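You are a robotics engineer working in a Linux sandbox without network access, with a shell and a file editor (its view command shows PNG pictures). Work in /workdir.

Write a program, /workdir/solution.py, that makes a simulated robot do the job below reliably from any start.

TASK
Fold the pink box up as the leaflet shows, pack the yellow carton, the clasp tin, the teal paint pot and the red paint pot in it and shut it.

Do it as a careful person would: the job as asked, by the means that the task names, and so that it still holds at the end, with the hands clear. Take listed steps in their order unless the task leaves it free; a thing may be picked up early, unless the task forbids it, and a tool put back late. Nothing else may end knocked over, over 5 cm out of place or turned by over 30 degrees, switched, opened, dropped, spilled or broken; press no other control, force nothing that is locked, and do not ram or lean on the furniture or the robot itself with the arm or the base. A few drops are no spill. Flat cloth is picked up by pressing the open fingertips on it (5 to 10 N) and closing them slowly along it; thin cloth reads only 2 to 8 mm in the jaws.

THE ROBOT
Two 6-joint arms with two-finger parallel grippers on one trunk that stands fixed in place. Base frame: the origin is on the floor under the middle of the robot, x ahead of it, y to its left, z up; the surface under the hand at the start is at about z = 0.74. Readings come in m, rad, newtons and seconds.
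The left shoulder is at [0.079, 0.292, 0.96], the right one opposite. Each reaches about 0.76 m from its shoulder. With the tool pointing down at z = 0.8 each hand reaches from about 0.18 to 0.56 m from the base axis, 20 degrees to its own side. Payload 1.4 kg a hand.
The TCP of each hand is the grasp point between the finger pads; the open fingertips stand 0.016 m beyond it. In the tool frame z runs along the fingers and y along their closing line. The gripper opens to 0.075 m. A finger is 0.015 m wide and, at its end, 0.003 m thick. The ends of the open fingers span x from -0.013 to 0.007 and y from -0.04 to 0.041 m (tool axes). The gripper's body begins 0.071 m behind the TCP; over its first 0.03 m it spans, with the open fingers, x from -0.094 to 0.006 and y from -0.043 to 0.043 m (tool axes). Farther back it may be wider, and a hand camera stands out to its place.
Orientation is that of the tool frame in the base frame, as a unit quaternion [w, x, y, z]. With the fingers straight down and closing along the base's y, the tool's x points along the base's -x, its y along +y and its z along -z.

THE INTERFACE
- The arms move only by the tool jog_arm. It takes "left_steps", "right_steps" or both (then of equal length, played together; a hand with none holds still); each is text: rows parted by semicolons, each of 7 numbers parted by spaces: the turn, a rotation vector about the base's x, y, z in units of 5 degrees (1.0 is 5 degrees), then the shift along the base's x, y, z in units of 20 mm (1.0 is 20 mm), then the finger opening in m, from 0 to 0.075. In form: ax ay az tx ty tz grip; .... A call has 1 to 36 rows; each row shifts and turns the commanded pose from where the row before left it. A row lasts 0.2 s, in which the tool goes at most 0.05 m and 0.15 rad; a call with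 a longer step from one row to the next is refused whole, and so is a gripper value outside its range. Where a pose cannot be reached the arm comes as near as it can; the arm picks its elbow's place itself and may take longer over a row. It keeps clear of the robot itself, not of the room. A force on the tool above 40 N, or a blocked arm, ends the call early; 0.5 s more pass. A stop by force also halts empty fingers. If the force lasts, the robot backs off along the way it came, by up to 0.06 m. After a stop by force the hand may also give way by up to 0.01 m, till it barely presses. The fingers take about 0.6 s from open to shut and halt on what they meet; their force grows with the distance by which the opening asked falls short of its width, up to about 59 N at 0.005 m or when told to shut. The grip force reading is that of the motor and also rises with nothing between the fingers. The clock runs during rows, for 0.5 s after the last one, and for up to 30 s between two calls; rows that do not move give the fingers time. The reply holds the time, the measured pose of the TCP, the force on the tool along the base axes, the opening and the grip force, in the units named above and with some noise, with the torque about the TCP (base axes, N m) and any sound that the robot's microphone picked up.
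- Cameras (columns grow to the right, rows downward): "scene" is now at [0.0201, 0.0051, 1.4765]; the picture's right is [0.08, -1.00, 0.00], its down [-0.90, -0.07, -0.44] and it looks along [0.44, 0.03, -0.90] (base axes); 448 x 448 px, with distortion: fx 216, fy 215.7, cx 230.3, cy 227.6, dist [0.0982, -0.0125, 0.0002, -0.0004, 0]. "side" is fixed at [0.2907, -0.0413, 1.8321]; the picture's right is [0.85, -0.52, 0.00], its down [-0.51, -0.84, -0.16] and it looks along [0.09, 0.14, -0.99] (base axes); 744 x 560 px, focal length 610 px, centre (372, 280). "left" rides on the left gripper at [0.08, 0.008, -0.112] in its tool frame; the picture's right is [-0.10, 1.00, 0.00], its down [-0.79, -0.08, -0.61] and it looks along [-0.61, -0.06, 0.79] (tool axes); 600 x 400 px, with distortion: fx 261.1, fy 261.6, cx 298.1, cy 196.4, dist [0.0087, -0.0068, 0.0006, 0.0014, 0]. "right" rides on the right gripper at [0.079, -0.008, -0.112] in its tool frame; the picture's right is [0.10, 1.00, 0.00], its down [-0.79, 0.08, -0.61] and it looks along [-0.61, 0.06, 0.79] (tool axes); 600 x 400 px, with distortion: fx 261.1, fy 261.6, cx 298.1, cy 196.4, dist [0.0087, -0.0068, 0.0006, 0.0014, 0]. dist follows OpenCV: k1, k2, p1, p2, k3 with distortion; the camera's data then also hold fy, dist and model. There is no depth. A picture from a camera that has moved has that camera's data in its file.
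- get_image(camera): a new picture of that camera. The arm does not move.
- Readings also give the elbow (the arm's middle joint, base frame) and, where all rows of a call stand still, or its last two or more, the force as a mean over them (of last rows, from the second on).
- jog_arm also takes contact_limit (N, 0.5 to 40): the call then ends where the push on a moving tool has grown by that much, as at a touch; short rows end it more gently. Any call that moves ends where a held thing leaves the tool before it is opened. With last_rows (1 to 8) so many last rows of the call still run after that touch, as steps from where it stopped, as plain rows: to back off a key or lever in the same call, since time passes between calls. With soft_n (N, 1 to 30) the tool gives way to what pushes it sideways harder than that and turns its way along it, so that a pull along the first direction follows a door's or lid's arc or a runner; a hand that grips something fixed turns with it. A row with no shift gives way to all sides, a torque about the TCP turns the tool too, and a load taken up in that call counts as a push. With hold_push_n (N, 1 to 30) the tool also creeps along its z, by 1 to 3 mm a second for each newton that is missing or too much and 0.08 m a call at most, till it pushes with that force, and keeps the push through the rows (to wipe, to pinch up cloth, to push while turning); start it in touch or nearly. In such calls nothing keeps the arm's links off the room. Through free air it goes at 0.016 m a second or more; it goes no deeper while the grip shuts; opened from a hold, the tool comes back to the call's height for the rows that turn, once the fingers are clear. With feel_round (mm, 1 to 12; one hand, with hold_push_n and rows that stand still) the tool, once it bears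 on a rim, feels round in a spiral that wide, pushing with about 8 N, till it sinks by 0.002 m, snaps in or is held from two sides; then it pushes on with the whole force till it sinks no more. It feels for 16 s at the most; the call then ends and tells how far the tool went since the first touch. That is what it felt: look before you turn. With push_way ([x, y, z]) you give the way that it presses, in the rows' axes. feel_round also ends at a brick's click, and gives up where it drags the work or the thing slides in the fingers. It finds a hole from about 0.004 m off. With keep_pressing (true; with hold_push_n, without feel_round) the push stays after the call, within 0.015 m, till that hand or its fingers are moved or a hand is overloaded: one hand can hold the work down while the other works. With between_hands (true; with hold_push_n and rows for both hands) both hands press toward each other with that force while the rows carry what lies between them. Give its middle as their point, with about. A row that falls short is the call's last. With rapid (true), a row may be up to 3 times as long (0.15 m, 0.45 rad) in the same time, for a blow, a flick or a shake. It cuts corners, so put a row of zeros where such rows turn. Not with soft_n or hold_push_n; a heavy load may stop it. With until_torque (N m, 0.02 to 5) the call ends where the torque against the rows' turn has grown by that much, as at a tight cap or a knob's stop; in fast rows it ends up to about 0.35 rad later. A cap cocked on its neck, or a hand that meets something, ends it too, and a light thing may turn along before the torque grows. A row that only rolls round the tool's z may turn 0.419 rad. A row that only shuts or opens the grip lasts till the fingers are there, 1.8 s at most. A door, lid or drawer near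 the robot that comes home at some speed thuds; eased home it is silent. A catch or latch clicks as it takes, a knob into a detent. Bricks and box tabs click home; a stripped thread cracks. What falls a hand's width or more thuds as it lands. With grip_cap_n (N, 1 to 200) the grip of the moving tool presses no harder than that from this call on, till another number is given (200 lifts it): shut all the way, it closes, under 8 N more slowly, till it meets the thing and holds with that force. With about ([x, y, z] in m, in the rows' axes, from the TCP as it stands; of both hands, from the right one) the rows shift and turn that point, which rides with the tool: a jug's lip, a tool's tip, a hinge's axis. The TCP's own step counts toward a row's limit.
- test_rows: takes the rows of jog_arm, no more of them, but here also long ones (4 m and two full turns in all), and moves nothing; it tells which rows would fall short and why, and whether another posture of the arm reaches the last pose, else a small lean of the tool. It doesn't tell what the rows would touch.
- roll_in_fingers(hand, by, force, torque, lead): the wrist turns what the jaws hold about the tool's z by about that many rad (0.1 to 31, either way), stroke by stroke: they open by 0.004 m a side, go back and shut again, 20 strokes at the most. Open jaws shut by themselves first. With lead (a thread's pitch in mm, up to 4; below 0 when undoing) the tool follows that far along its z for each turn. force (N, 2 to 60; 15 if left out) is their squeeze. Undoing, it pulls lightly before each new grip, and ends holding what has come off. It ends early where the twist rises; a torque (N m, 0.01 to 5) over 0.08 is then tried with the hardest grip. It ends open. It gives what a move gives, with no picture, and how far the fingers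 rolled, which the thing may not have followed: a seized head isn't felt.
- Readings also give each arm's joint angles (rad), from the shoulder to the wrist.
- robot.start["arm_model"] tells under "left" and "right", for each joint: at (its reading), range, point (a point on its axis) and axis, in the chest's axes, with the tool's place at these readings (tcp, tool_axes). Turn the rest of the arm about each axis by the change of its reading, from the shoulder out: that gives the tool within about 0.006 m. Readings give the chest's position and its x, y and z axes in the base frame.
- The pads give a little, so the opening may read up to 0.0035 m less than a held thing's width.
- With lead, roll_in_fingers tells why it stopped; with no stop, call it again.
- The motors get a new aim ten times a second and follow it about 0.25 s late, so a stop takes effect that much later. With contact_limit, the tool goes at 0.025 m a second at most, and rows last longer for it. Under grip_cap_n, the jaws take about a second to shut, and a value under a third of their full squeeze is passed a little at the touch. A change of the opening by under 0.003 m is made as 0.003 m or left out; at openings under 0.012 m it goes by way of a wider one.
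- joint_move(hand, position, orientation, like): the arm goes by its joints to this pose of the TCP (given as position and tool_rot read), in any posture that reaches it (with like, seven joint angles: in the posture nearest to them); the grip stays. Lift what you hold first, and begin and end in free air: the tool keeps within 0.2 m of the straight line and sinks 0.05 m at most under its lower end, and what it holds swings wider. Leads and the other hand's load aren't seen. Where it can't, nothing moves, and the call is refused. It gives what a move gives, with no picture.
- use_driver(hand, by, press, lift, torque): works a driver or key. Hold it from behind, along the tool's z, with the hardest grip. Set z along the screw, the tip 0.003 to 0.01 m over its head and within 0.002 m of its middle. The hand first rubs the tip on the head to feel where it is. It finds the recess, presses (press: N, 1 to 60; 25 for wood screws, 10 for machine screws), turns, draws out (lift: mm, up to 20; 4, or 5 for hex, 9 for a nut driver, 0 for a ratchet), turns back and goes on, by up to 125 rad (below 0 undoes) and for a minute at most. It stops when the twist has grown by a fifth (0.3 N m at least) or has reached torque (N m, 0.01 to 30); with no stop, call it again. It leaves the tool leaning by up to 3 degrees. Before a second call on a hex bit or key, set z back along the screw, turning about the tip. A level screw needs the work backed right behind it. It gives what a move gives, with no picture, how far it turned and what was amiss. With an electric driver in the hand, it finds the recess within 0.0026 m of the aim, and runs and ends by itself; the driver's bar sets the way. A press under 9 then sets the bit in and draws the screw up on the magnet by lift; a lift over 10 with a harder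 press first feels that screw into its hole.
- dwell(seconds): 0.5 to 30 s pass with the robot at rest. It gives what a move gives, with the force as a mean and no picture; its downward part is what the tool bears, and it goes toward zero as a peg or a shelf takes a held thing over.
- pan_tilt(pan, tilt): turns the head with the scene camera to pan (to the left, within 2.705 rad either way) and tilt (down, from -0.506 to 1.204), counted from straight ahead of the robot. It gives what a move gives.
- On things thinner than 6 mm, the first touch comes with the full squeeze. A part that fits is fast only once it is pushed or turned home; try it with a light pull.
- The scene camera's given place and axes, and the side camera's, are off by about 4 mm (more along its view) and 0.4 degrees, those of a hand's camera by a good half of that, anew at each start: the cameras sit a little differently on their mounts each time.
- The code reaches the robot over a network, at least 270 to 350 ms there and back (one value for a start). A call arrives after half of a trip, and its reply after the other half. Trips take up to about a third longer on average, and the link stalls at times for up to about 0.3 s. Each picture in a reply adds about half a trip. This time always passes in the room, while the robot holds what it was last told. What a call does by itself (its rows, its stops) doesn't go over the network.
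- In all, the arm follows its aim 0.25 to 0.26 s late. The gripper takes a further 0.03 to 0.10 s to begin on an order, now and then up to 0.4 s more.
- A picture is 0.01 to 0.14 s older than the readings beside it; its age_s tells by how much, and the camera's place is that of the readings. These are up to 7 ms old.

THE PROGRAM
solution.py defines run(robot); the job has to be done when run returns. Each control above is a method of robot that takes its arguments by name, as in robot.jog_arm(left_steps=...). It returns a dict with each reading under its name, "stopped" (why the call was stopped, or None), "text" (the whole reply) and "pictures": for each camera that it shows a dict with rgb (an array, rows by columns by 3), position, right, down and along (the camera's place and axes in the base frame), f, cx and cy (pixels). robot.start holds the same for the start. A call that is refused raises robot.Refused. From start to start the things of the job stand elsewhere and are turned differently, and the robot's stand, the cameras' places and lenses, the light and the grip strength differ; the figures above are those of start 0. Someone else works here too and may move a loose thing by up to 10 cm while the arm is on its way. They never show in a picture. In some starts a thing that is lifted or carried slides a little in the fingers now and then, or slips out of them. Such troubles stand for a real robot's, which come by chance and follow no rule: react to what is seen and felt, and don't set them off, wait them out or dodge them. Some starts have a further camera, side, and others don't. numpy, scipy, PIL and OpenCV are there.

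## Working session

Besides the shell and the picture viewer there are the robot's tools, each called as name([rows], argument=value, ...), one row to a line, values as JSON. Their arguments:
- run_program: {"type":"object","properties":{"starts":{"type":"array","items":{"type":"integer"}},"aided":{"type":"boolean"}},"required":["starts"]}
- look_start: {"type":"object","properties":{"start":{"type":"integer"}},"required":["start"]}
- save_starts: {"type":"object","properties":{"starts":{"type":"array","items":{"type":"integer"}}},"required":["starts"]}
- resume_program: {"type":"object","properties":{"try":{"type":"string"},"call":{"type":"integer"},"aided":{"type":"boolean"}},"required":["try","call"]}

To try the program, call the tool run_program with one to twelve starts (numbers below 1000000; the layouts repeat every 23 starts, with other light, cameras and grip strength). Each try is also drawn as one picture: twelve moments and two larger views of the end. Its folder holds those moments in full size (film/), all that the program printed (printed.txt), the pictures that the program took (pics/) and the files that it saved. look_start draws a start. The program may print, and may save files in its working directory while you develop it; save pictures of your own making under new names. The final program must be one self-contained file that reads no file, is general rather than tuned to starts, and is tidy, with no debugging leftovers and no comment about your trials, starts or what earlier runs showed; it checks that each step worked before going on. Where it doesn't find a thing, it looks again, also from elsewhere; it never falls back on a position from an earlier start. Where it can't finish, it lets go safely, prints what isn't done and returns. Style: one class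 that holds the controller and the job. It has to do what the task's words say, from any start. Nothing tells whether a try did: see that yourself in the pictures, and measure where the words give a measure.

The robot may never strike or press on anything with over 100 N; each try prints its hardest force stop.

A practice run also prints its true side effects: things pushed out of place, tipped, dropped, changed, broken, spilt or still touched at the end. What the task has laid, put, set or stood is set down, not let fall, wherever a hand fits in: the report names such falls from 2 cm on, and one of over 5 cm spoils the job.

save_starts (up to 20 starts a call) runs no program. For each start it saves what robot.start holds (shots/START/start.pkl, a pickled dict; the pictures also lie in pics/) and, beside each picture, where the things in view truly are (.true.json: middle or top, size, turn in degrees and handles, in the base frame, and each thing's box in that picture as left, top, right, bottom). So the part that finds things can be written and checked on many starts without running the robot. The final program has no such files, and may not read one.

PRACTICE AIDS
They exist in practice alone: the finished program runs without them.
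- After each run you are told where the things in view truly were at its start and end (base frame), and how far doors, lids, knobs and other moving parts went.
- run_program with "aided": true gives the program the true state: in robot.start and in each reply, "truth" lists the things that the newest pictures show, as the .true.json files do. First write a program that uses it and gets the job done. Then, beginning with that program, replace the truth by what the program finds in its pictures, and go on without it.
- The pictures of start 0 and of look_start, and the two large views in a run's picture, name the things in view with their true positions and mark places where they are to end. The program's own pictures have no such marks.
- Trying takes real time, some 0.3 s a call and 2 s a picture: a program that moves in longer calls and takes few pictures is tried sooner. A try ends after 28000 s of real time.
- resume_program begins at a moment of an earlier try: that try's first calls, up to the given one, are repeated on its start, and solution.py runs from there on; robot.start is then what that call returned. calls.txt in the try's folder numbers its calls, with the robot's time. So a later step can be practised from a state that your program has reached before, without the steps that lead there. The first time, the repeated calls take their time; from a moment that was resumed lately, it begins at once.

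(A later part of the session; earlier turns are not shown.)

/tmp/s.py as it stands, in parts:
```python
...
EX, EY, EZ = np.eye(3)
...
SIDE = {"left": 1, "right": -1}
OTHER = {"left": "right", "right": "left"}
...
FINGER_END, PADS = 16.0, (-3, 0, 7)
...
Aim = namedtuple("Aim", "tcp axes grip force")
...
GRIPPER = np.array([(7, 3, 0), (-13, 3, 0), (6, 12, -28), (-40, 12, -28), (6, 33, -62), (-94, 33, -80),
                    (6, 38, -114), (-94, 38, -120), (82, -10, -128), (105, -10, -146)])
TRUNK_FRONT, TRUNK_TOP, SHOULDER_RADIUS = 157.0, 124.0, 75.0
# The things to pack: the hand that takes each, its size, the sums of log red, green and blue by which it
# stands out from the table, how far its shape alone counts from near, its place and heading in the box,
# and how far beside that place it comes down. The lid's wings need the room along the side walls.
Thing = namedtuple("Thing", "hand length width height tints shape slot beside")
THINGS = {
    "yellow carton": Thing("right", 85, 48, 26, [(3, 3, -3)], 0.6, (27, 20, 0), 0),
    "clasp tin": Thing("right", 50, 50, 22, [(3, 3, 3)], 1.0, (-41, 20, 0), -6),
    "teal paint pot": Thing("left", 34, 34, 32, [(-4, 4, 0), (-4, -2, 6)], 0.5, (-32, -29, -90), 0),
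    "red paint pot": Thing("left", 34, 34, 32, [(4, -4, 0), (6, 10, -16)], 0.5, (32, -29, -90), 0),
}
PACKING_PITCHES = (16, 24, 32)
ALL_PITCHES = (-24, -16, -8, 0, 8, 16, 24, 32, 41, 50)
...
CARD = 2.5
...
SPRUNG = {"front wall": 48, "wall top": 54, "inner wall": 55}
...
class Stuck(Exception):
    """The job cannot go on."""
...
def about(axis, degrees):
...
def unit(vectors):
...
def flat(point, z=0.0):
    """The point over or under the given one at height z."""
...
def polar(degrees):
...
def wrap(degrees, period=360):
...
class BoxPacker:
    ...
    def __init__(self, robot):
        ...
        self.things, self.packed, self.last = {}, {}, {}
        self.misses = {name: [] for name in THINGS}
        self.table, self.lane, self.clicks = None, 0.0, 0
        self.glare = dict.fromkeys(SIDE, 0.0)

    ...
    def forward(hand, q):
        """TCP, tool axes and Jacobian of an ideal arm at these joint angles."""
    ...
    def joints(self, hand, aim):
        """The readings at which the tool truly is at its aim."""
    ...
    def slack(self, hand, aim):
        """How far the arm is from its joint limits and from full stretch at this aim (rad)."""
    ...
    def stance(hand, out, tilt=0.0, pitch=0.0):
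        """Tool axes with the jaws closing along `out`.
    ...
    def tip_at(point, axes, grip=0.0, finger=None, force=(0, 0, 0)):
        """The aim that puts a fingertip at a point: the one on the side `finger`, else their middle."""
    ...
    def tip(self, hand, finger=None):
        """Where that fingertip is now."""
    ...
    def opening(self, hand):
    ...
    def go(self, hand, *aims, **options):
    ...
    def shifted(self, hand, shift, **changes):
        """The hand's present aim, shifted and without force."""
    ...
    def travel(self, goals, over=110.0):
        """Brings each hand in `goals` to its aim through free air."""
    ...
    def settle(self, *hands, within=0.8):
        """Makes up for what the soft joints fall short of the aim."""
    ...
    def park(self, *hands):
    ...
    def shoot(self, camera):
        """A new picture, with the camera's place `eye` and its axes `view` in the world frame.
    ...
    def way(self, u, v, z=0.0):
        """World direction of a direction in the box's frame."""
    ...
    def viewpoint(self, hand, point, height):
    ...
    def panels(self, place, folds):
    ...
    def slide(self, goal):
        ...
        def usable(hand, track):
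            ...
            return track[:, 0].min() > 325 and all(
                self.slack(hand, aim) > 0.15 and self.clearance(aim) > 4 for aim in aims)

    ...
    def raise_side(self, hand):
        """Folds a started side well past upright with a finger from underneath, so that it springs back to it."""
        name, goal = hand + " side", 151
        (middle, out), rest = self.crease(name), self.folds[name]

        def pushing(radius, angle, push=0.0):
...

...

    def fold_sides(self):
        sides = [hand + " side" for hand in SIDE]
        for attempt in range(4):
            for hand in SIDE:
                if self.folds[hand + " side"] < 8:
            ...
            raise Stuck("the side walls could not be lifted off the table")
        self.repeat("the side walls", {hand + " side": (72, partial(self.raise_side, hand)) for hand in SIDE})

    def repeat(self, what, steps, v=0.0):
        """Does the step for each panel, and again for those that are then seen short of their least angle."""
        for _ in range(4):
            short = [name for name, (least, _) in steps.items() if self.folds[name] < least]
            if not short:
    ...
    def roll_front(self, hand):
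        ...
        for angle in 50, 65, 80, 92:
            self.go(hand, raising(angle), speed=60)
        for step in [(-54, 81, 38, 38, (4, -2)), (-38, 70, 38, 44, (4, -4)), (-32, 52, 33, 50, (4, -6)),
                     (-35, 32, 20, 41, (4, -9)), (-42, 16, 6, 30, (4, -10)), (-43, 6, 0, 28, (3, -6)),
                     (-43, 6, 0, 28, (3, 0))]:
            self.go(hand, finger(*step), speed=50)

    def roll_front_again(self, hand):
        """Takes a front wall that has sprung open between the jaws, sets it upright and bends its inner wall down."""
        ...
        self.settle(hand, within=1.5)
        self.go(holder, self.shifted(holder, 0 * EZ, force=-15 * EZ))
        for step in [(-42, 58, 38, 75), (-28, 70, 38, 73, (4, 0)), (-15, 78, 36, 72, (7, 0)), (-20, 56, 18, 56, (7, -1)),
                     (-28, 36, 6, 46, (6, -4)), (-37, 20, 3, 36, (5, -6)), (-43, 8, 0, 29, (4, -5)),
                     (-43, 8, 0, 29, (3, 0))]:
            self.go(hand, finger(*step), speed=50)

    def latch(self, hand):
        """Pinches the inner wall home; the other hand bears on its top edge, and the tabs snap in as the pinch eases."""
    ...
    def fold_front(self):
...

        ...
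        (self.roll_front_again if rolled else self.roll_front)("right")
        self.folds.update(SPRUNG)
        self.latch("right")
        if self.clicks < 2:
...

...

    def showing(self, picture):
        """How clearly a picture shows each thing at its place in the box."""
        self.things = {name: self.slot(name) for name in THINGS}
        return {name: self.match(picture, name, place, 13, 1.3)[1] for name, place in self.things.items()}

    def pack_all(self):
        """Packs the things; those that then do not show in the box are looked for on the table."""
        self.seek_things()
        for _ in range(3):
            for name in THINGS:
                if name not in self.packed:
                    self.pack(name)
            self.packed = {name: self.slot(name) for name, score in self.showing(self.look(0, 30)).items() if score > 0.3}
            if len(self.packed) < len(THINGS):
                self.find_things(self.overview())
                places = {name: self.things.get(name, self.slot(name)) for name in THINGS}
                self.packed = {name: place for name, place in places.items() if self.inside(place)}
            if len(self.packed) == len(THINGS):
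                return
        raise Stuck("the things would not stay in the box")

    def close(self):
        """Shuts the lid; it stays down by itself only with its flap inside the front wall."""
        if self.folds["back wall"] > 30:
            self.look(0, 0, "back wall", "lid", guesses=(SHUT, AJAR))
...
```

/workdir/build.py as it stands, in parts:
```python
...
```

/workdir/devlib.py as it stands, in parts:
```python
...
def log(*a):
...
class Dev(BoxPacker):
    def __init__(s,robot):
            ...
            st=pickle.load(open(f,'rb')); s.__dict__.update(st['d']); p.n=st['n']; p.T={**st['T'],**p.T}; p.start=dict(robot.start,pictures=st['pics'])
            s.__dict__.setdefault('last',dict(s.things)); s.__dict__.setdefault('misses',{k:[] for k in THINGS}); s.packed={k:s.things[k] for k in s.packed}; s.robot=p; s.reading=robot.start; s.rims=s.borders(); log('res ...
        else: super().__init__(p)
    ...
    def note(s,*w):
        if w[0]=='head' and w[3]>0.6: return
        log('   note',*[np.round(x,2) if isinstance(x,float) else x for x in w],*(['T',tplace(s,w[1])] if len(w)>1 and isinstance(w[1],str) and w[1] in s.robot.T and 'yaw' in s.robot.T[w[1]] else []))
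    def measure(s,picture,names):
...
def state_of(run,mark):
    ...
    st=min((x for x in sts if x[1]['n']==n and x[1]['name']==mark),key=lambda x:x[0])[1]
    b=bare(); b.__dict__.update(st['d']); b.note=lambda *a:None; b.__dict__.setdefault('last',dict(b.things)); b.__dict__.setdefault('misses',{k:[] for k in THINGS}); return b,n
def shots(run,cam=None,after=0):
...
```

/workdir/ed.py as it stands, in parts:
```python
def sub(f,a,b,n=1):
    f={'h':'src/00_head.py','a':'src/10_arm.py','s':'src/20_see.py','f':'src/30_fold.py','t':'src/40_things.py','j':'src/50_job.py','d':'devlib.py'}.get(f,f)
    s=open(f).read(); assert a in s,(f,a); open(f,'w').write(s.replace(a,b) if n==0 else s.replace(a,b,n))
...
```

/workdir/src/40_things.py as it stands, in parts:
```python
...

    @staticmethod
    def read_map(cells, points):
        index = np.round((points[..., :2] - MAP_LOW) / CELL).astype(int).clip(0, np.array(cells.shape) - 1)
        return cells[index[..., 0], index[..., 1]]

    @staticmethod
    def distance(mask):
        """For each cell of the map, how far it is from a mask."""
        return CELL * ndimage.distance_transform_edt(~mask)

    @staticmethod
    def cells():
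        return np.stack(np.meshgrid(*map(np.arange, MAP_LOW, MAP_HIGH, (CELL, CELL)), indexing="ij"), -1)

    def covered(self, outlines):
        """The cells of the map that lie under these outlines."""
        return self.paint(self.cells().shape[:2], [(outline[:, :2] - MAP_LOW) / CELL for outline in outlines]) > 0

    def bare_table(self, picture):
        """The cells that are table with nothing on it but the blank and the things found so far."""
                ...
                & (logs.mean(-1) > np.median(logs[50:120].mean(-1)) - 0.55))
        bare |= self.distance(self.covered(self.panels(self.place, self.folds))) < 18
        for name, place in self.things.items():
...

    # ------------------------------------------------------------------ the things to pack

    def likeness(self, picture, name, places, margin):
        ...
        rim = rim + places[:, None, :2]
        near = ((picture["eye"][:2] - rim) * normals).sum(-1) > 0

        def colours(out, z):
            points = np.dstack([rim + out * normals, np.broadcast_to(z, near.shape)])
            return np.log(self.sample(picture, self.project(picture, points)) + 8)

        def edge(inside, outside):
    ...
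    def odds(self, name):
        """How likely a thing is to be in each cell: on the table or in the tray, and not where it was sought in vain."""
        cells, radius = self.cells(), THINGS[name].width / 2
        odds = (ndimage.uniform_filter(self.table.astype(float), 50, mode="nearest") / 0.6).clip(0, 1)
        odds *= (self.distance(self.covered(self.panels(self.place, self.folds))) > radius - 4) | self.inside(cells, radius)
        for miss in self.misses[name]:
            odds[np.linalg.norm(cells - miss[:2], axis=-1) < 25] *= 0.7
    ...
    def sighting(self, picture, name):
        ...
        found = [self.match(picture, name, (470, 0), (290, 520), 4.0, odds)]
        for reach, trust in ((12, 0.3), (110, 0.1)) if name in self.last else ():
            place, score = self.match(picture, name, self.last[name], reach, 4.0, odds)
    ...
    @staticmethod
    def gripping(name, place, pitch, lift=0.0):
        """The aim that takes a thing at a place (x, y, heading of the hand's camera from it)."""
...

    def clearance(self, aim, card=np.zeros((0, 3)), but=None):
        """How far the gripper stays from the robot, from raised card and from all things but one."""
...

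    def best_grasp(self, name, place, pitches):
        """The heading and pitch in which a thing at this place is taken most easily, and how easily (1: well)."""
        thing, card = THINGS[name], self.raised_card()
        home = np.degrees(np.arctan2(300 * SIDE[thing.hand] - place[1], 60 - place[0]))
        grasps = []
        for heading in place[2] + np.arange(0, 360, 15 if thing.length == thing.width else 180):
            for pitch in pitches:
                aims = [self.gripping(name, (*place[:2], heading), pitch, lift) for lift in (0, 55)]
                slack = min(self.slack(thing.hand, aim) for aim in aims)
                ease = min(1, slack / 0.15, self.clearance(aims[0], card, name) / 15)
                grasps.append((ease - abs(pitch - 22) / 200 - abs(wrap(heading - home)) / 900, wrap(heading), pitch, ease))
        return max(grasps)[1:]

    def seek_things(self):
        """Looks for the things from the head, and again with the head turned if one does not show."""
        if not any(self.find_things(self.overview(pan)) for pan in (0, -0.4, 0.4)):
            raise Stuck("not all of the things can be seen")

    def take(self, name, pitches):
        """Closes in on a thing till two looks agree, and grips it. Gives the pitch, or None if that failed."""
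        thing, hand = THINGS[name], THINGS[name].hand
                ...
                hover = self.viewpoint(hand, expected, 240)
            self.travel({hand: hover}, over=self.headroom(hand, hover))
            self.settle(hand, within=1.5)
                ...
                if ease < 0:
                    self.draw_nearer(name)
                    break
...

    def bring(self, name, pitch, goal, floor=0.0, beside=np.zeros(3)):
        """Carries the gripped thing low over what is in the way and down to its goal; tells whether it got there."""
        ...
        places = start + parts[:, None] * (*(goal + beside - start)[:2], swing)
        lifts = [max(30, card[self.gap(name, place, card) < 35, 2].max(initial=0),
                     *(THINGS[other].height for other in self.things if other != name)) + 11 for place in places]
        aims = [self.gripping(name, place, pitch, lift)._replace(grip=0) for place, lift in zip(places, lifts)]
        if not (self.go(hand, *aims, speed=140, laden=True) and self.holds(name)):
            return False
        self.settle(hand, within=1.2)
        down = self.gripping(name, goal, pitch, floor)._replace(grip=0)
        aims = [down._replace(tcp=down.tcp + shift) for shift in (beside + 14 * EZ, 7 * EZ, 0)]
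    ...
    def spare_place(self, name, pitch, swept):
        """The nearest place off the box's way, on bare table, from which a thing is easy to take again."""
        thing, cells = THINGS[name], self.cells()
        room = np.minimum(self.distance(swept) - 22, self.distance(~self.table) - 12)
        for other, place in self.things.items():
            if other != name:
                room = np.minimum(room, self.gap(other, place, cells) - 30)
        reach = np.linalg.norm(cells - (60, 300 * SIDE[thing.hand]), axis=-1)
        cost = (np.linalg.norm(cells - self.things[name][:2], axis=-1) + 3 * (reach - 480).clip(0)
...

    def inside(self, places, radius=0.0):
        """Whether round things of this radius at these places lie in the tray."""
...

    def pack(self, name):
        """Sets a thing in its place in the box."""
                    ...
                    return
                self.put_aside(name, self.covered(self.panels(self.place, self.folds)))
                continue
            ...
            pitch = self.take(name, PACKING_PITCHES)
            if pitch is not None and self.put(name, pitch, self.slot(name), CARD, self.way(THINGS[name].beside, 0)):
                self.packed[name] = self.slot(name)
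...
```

View /workdir/v/m.png

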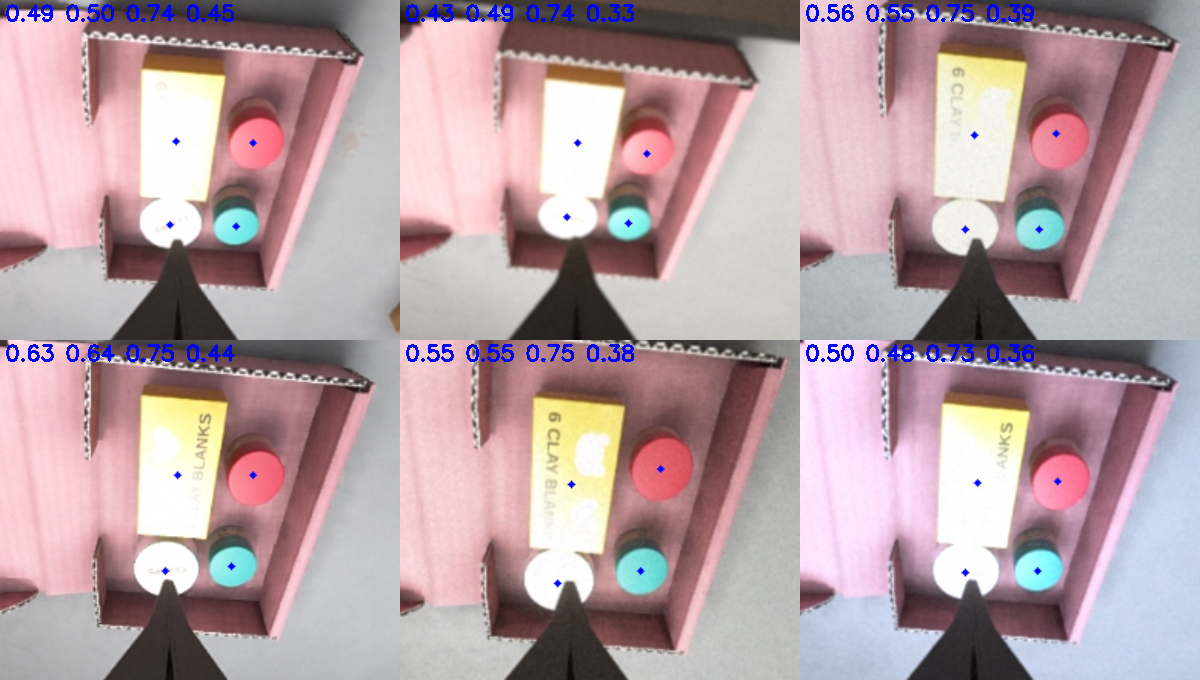

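```bash
cd /workdir && grep -h "roll_front.*STOP" runs/0[678]*/log.txt | wc -l; grep -l "roll_front.*STOP" runs/0[678]*/log.txt; cp -r src old/src_083 && cat > e1.py <<'EOF'
from ed import *
# constants
sub('h','''(6, 38, -114), (-94, 38, -120), (82, -10, -128), (105, -10, -146)])''','''(6, 38, -114), (-94, 38, -120), (82, -10, -128), (114, -10, -148)])''')
sub('h','''# stands out from the table, how far its shape alone counts from near, its place and heading in the box,
# and how far beside that place it comes down. The lid's wings need the room along the side walls.
Thing = namedtuple("Thing", "hand length width height tints shape slot beside")''','''# stands out from the table, how far its shape alone counts from near, how clearly it has to show in the
# box, its place and heading there, and how far beside that place it comes down. The lid's wings need
# the room along the side walls.
Thing = namedtuple("Thing", "hand length width height tints shape faint slot beside")''')
sub('h','0.6, (27, 20, 0)','0.6, 0.32, (27, 20, 0)')
sub('h','1.0, (-41, 20, 0)','1.0, 0.42, (-41, 20, 0)')
sub('h','0.5, (-32, -29, -90)','0.5, 0.4, (-32, -29, -90)')
sub('h','0.5, (32, -29, -90)','0.5, 0.27, (32, -29, -90)')
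sub('a','''        self.misses = {name: [] for name in THINGS}
''','''        self.misses, self.hindered = {name: [] for name in THINGS}, []
''')
sub('d',"s.__dict__.setdefault('last',dict(s.things));","s.__dict__.setdefault('hindered',[]); s.__dict__.setdefault('last',dict(s.things));")
sub('d',"b.__dict__.setdefault('last',dict(b.things));","b.__dict__.setdefault('hindered',[]); b.__dict__.setdefault('last',dict(b.things));")
# folding
sub('f','self.clearance(aim) > 4','self.clearance(hand, aim) > 4')
sub('f','''        name, goal = hand + " side", 151
        (middle, out), rest = self.crease(name), self.folds[name]
''','''        name = hand + " side"
        (middle, out), rest = self.crease(name), self.folds[name]
        goal = 151 if rest < 60 else 158
''')
sub('f','''    def fold_sides(self):
        sides = [hand + " side" for hand in SIDE]
        for attempt in range(4):''','''    def fold_sides(self):
        """The right side is not held later on; if it leaned out far, its ear would jam the front wall."""
        sides = [hand + " side" for hand in SIDE]
        for _ in range(4):''')
sub('f','''for hand in SIDE})

    def repeat(''','''for hand in SIDE})
        if self.folds["right side"] < 78:
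            self.raise_side("right")
            self.look(0, 0, *sides)

    def repeat(''')
sub('f','''            self.go(hand, raising(angle), speed=60)
        for step in [(-54, 81''','''            self.go(hand, raising(angle), speed=60)
        self.folds.update(SPRUNG)
        for step in [(-54, 81''')
sub('f','''                     (-43, 6, 0, 28, (3, 0))]:
            self.go(hand, finger(*step), speed=50)
''','''                     (-43, 6, 0, 28, (3, 0))]:
            if not self.go(hand, finger(*step), speed=50):
                raise Stuck("the inner wall is jammed")
''')
sub('f','''        self.folds.update(SPRUNG)
        self.latch("right")''','''        self.latch("right")''')
sub('f','''        self.go(holder, self.shifted(holder, 0 * EZ, force=-15 * EZ))
''','''        self.go(holder, self.shifted(holder, 0 * EZ, force=-15 * EZ))
        self.folds.update(SPRUNG)
''')
sub('f','''                     (-43, 8, 0, 29, (3, 0))]:
            self.go(hand, finger(*step), speed=50)
''','''                     (-43, 8, 0, 29, (3, 0))]:
            if not self.go(hand, finger(*step), speed=50):
                raise Stuck("the inner wall is jammed")
''')
# things
sub('t','''    # ------------------------------------------------------------------ the things to pack
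''','''    def local(self, points):
        """u and v of points in the box's frame."""
        return np.moveaxis((points[..., :2] - self.place[:2]) @ about(EZ, self.place[2])[:2, :2], -1, 0)

    def inside(self, place):
        return (np.abs(self.local(place)) < (86, 70)).all()

    def ground(self, points):
        """The height of what a thing stands on at these points: the table, the tray's floor or the open lid."""
        u, v = self.local(points)
        slope = np.tan(np.radians(min(self.folds["back wall"], 30)))
        return ((np.abs(u) < 86) & (-70 < v) & (v < 250)) * (CARD + slope * (v - 71.5).clip(0))

    def footprint(self):
        return self.covered(self.panels(self.place, self.folds))

    # ------------------------------------------------------------------ the things to pack
''')
s=open('src/40_things.py').read()
a=s.rindex('    def inside(self, places, radius'); b=s.index('    def pack(self')
open('src/40_things.py','w').write(s[:a]+s[b:])
sub('t','bare |= self.distance(self.covered(self.panels(self.place, self.folds))) < 18','bare |= self.distance(self.footprint()) < 18')
sub('t','''        near = ((picture["eye"][:2] - rim) * normals).sum(-1) > 0

        def colours(out, z):
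            points = np.dstack([rim + out * normals, np.broadcast_to(z, near.shape)])
''','''        near = ((picture["eye"][:2] - rim) * normals).sum(-1) > 0
        ground = self.ground(rim) * (self.ground(places) > 0)[:, None]

        def colours(out, z):
            points = np.dstack([rim + out * normals, ground + z])
''')
sub('t','''on the table or in the tray, and not where''','''on the table or in the box, and not where''')
sub('t','''        odds *= (self.distance(self.covered(self.panels(self.place, self.folds))) > radius - 4) | self.inside(cells, radius)
''','''        odds *= np.maximum(self.distance(self.footprint()), self.distance(self.ground(cells) == 0)) > radius - 4
''')
sub('t','((12, 0.3), (110, 0.1))','((12, 0.3), (40, 0.2), (110, 0.1))')
method('t','gripping','''
    def gripping(self, name, place, pitch, lift=0.0):
        """The aim that takes a thing at a place (x, y, heading of the hand's camera from it), or is `lift` higher."""
        thing, camera = THINGS[name], flat(polar(place[2]))
        axes = about(np.cross(EZ, camera), pitch) @ np.column_stack([camera, np.cross(camera, EZ), -EZ])
        height = self.ground(flat(place)) + max(15.5, thing.height - 11) + lift
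        return Aim(flat(place, height) - axes @ PADS, axes, thing.width + 22.0, np.zeros(3))
''')
method('t','clearance','''
    @staticmethod
    def over_card(points, card):
        """How far points stay over or beside raised card."""
        apart = points[:, None] - card
        return np.maximum(np.hypot(apart[..., 0], apart[..., 1]), apart[..., 2]).min(initial=99) - 4

    def clearance(self, hand, aim, card=np.zeros((0, 3)), but=None):
        """How far the gripper stays from the robot, truly and as it is read, from raised card and from all things but one."""
        corners = GRIPPER + (0, aim.grip / 2, FINGER_END)
        corners = np.vstack([corners, corners * (1, -1, 1)])
        tcp, axes, _ = self.forward(hand, self.joints(hand, aim))
        points = aim.tcp + corners @ aim.axes.T
        x, y, z = np.vstack([points, tcp + corners @ axes.T]).T
        gaps = [x - TRUNK_FRONT + 3 * (z - TRUNK_TOP).clip(0), np.hypot(x - 60, np.abs(y) - 300) - SHOULDER_RADIUS]
        gaps += [np.maximum(self.gap(name, place, points), points[:, 2] - THINGS[name].height)
                 for name, place in self.things.items() if name != but]
        return min(np.concatenate(gaps).min(), self.over_card(points, card))
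''')
method('t','best_grasp','''
    def best_grasp(self, name, place, pitches):
        """The heading and pitch in which a thing at this place is taken most easily, and how easily (1: well).

        The card must not hide it from the hand's camera, and a grasp that was hindered before counts less.
        """
        thing, hand, card = THINGS[name], THINGS[name].hand, self.raised_card()
        home = np.degrees(np.arctan2(300 * SIDE[hand] - place[1], 60 - place[0]))
        top, grasps = flat(place, self.ground(place) + thing.height), []
        for heading in place[2] + np.arange(0, 360, 15 if thing.length == thing.width else 180):
            for pitch in pitches:
                low, high = (self.gripping(name, flat(place, heading), pitch, lift) for lift in (0, 55))
                sight = np.linspace(top, high.tcp + high.axes @ self.mount[hand][0], 30)
                room = min(self.clearance(hand, low, card, name), self.over_card(sight, card))
                ease = min(1, self.slack(hand, low) / 0.15, self.slack(hand, high) / 0.15, room / 15)
                ease -= 0.5 * sum(np.linalg.norm(at[:2] - place[:2]) < 15 and abs(wrap(heading - at[2])) < 20
                                  and abs(pitch - tried) < 10 for at, tried in self.hindered)
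                grasps.append((ease - abs(pitch - 22) / 200 - abs(wrap(heading - home)) / 900, wrap(heading), pitch, ease))
        return max(grasps)[1:]
''')
method('t','take','''
    def spy(self, name, hover):
        """Looks for a thing from an aim near its place; gives how far off that it is, or None if it does not show."""
        hand, expected = THINGS[name].hand, self.things[name]
        self.travel({hand: hover}, over=60 if np.linalg.norm(hover.tcp - self.aim[hand].tcp) < 40 else 125)
        self.settle(hand, within=1.5)
        picture = self.shoot(hand)
        place, score = max(self.match(picture, name, expected, 18, 1.3),
                           self.match(picture, name, expected, 80, 1.3, self.table * self.odds(name)),
                           key=lambda found: found[1])
        moved = np.linalg.norm(place[:2] - expected[:2])
        self.note("seen", name, place, score, moved)
        if score < (0.35 if moved < 12 else 0.53):
            self.misses[name].append(expected)
            return None
        self.things[name] = self.last[name] = place
        return moved

    def grip(self, name, place, pitch):
        """Comes down on a thing and shuts the fingers on it; lets go again if they do not hold it."""
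        hand, aim = THINGS[name].hand, self.gripping(name, place, pitch)
        if not self.go(hand, aim._replace(tcp=aim.tcp + 36 * EZ), aim, speed=80):
            self.hindered.append((place, pitch))
        elif self.go(hand, aim._replace(grip=0), grip_cap_n=18) and self.holds(name):
            self.things[name] = place
            return True
        elif self.opening(hand) < 10:
            self.misses[name].append(place)
        self.release(hand, aim.grip)
        return False

    def take(self, name, pitches):
        """Closes in on a thing till two looks agree, and grips it. Gives the pitch, or None if that failed."""
        thing, hand = THINGS[name], THINGS[name].hand
        self.park(OTHER[hand])
        for look in range(5):
            heading, pitch, ease = self.best_grasp(name, self.things[name], pitches)
            grasp = flat(self.things[name], heading)
            try:
                moved = self.spy(name, self.viewpoint(hand, grasp, 240) if ease < 0
                                 else self.gripping(name, grasp, pitch, 45 if look else 60))
            except Stuck:
                self.hindered.append((grasp, pitch))
                raise
            if moved is None:
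                break
            place = self.things[name]
            place[2] = heading + (wrap(place[2] - heading, 180) if thing.length != thing.width else 0)
            if look and moved < 3:
                if ease < 0:
                    self.draw_clear(name)
                elif self.grip(name, place, pitch):
                    return pitch
                break
        self.seek_things()
        return None
''')
method('t','headroom','')
method('t','draw_nearer','''
    def room(self, name, taken):
        """For each cell, how far a thing could reach out there on bare table, off the taken cells and the other things."""
        return np.min([self.distance(taken) - 22, self.distance(~self.table) - 12,
                       *(self.gap(other, place, self.cells()) - 30 for other, place in self.things.items() if other != name)], 0)

    def draw_clear(self, name):
        """Draws a thing that cannot be gripped where it stands by its top, into the open and towards the hand's best reach."""
        thing, hand, place = THINGS[name], THINGS[name].hand, self.things[name]
        top = flat(place, self.ground(place) + thing.height)
        goals = top + [flat(50 * polar(angle)) for angle in range(0, 360, 15)]
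        short = (thing.length / 2 - self.read_map(self.room(name, self.footprint()), goals)).clip(0)
        goal = goals[np.argmin(np.linalg.norm(goals[:, :2] - (400, 250 * SIDE[hand]), axis=1) + 3 * short)]
        across_arm = unit(np.cross(EZ, top - (60, 300 * SIDE[hand], 0)))
        axes = self.stance(hand, across_arm, pitch=min(33, self.pitch_for(top)))
        self.press({hand: (top, axes)}, 7)
        self.go(hand, self.tip_at(goal, axes, force=3.5 * unit(goal - top) - 7 * EZ), speed=40)
        self.let_go(hand)
        self.last[name] = flat(goal, place[2])
''')
sub('t','def bring(self, name, pitch, goal, floor=0.0, beside=np.zeros(3)):','def bring(self, name, pitch, goal, beside=np.zeros(3)):')
sub('t','''        lifts = [max(30, card[self.gap(name, place, card) < 35, 2].max(initial=0),
                     *(THINGS[other].height for other in self.things if other != name)) + 11 for place in places]
        aims = [self.gripping(name, place, pitch, lift)._replace(grip=0) for place, lift in zip(places, lifts)]
''','''        heights = [max(30, self.ground(place) + 6, card[self.gap(name, place, card) < 35, 2].max(initial=0),
                       *(THINGS[other].height for other in self.things if other != name)) + 11 for place in places]
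        aims = [self.gripping(name, place, pitch, height - self.ground(place))._replace(grip=0)
                for place, height in zip(places, heights)]
''')
sub('t','down = self.gripping(name, goal, pitch, floor)._replace(grip=0)','down = self.gripping(name, goal, pitch)._replace(grip=0)')
method('t','put','''
    def put(self, name, pitch, goal, beside=np.zeros(3)):
        """Sets the gripped thing down at its goal, or else where it came from; tells whether it got to its goal.

        A thing that has slipped out of the fingers is sought under the hand first.
        """
        thing = THINGS[name]
        done = self.bring(name, pitch, goal, beside)
        if not done and self.holds(name):
            self.bring(name, pitch, self.things[name])
        self.things[name] = self.last[name] = goal if done else flat(self.tip(thing.hand), goal[2])
        self.release(thing.hand, thing.width + 9)
        if not done:
            self.seek_things()
        return done
''')
sub('t','''        thing, cells = THINGS[name], self.cells()
        room = np.minimum(self.distance(swept) - 22, self.distance(~self.table) - 12)
        for other, place in self.things.items():
            if other != name:
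                room = np.minimum(room, self.gap(other, place, cells) - 30)
''','''        thing, cells, room = THINGS[name], self.cells(), self.room(name, swept)
''')
sub('t','self.put_aside(name, self.covered(self.panels(self.place, self.folds)))','self.put_aside(name, self.footprint())')
sub('t','self.slot(name), CARD, self.way(','self.slot(name), self.way(')
# job
method('j','showing','''
    def showing(self, picture):
        """How clearly a picture shows each packed thing at its place in the box."""
        return {name: self.match(picture, name, place, 13, 1.3)[1] for name, place in self.packed.items()}
''')
method('j','pack_all','''
    def pack_all(self):
        """Packs the things; those that then do not show in the box from either of two places are sought again."""
        for _ in range(3):
            self.seek_things()
            for name in THINGS:
                if name not in self.packed:
                    self.pack(name)
            missing = list(THINGS)
            for v in 30, -30:
                scores = self.showing(self.look(0, v))
                self.note("showing", scores)
                missing = [name for name in missing if scores[name] < THINGS[name].faint]
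                if not missing:
                    return
            for name in missing:
                self.misses[name].append(self.packed.pop(name))
        raise Stuck("the things would not stay in the box")
''')
sub('d',"log('   note',*[np.round(x,2) if isinstance(x,float) else x for x in w]","log('   note',*[np.round(x,2) if isinstance(x,float) else ' '.join('%.2f'%v for v in x.values()) if isinstance(x,dict) else x for x in w]")
EOF
PYTHONPATH=/workdir python e1.py && python build.py /tmp/s.py && python - <<'EOF'
from devlib import *
import time
b,_=state_of('083_start104','survey'); b.things['yellow carton']=np.array([268,-169,0.])
t=time.time(); print(b.best_grasp('yellow carton',np.array([268,-169,0.]),ALL_PITCHES),time.time()-t)
b,_=state_of('083_start102','fold_flap'); b.things['teal paint pot']=np.array([209.5,247.5,0.])
t=time.time(); print(b.best_grasp('teal paint pot',np.array([209.5,247.5,0.]),ALL_PITCHES),time.time()-t)
b,_=state_of('083_start103','fold_flap')
for p in (508,-186),(520,-186),(540,-186),(560,-186),(400,-150),(400,-80),(440,-200),(300,-150),(400,-290):
    b.things['clasp tin']=np.array([*p,0.]); print(p,b.best_grasp('clasp tin',np.array([*p,0.]),ALL_PITCHES),b.best_grasp('clasp tin',np.array([*p,0.]),PACKING_PITCHES))
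EOF
```

```text
17
runs/060_start60/log.txt
runs/068_start83/log.txt
runs/068_start85/log.txt
runs/083_start109/log.txtTraceback (most recent call last):
  File "/workdir/build.py", line 8, in <module>
    assert 'note' not in s and 'scores' not in s
           ^^^^^^^^^^^^^^^^^^^^^^^^^^^^^^^^^^^^^
AssertionError
```

```bash
cd /workdir && cat build.py && wc -l src/*.py && cat ed.py && cat stub.py
```

```text
"""builds the single-file solution"""
import glob,re,sys
s=''.join(open(f).read() for f in sorted(glob.glob('/workdir/src/*.py')))
s=re.sub(r'\n *self\.note\(.*\)(?=\n)','',s)
s=re.sub(r'\n *self\.scores = .*(?=\n)','',s)
s=re.sub(r'\n\n    def note\(self, \*words\):\n        pass','',s)
s=s.rstrip('\n')+'\n\n\ndef run(robot):\n    BoxPacker(robot).work()\n'
assert 'note' not in s and 'scores' not in s
compile(s,'solution.py','exec')
open(sys.argv[1] if len(sys.argv)>1 else '/workdir/solution.py','w').write(s)
print(len(s.splitlines()),'lines, longest',max(map(len,s.splitlines())))
  146 src/00_head.py
  243 src/10_arm.py
  373 src/20_see.py
  499 src/30_fold.py
  404 src/40_things.py
   87 src/50_job.py
 1752 total
def sub(f,a,b,n=1):
    f={'h':'src/00_head.py','a':'src/10_arm.py','s':'src/20_see.py','f':'src/30_fold.py','t':'src/40_things.py','j':'src/50_job.py','d':'devlib.py'}.get(f,f)
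    s=open(f).read(); assert a in s,(f,a); open(f,'w').write(s.replace(a,b) if n==0 else s.replace(a,b,n))
def method(f,name,new):
    """replace a whole method (with its decorator)"""
    import re
    f={'h':'src/00_head.py','a':'src/10_arm.py','s':'src/20_see.py','f':'src/30_fold.py','t':'src/40_things.py','j':'src/50_job.py','d':'devlib.py'}.get(f,f)
    s=open(f).read()
    m=re.search(r'(    @staticmethod\n)?    def %s\(.*?(?=\n\n    (?:def |@|# -)|\n\n\n|\n*\Z)'%name,s,re.S); assert m,name
    new=new.strip('\n'); open(f,'w').write(s[:m.start()]+new+s[m.end()+(2 if not new else 0):])
import sys; sys.path.insert(0,'/workdir')
from devlib import *
def run(robot):
    play(robot)
```

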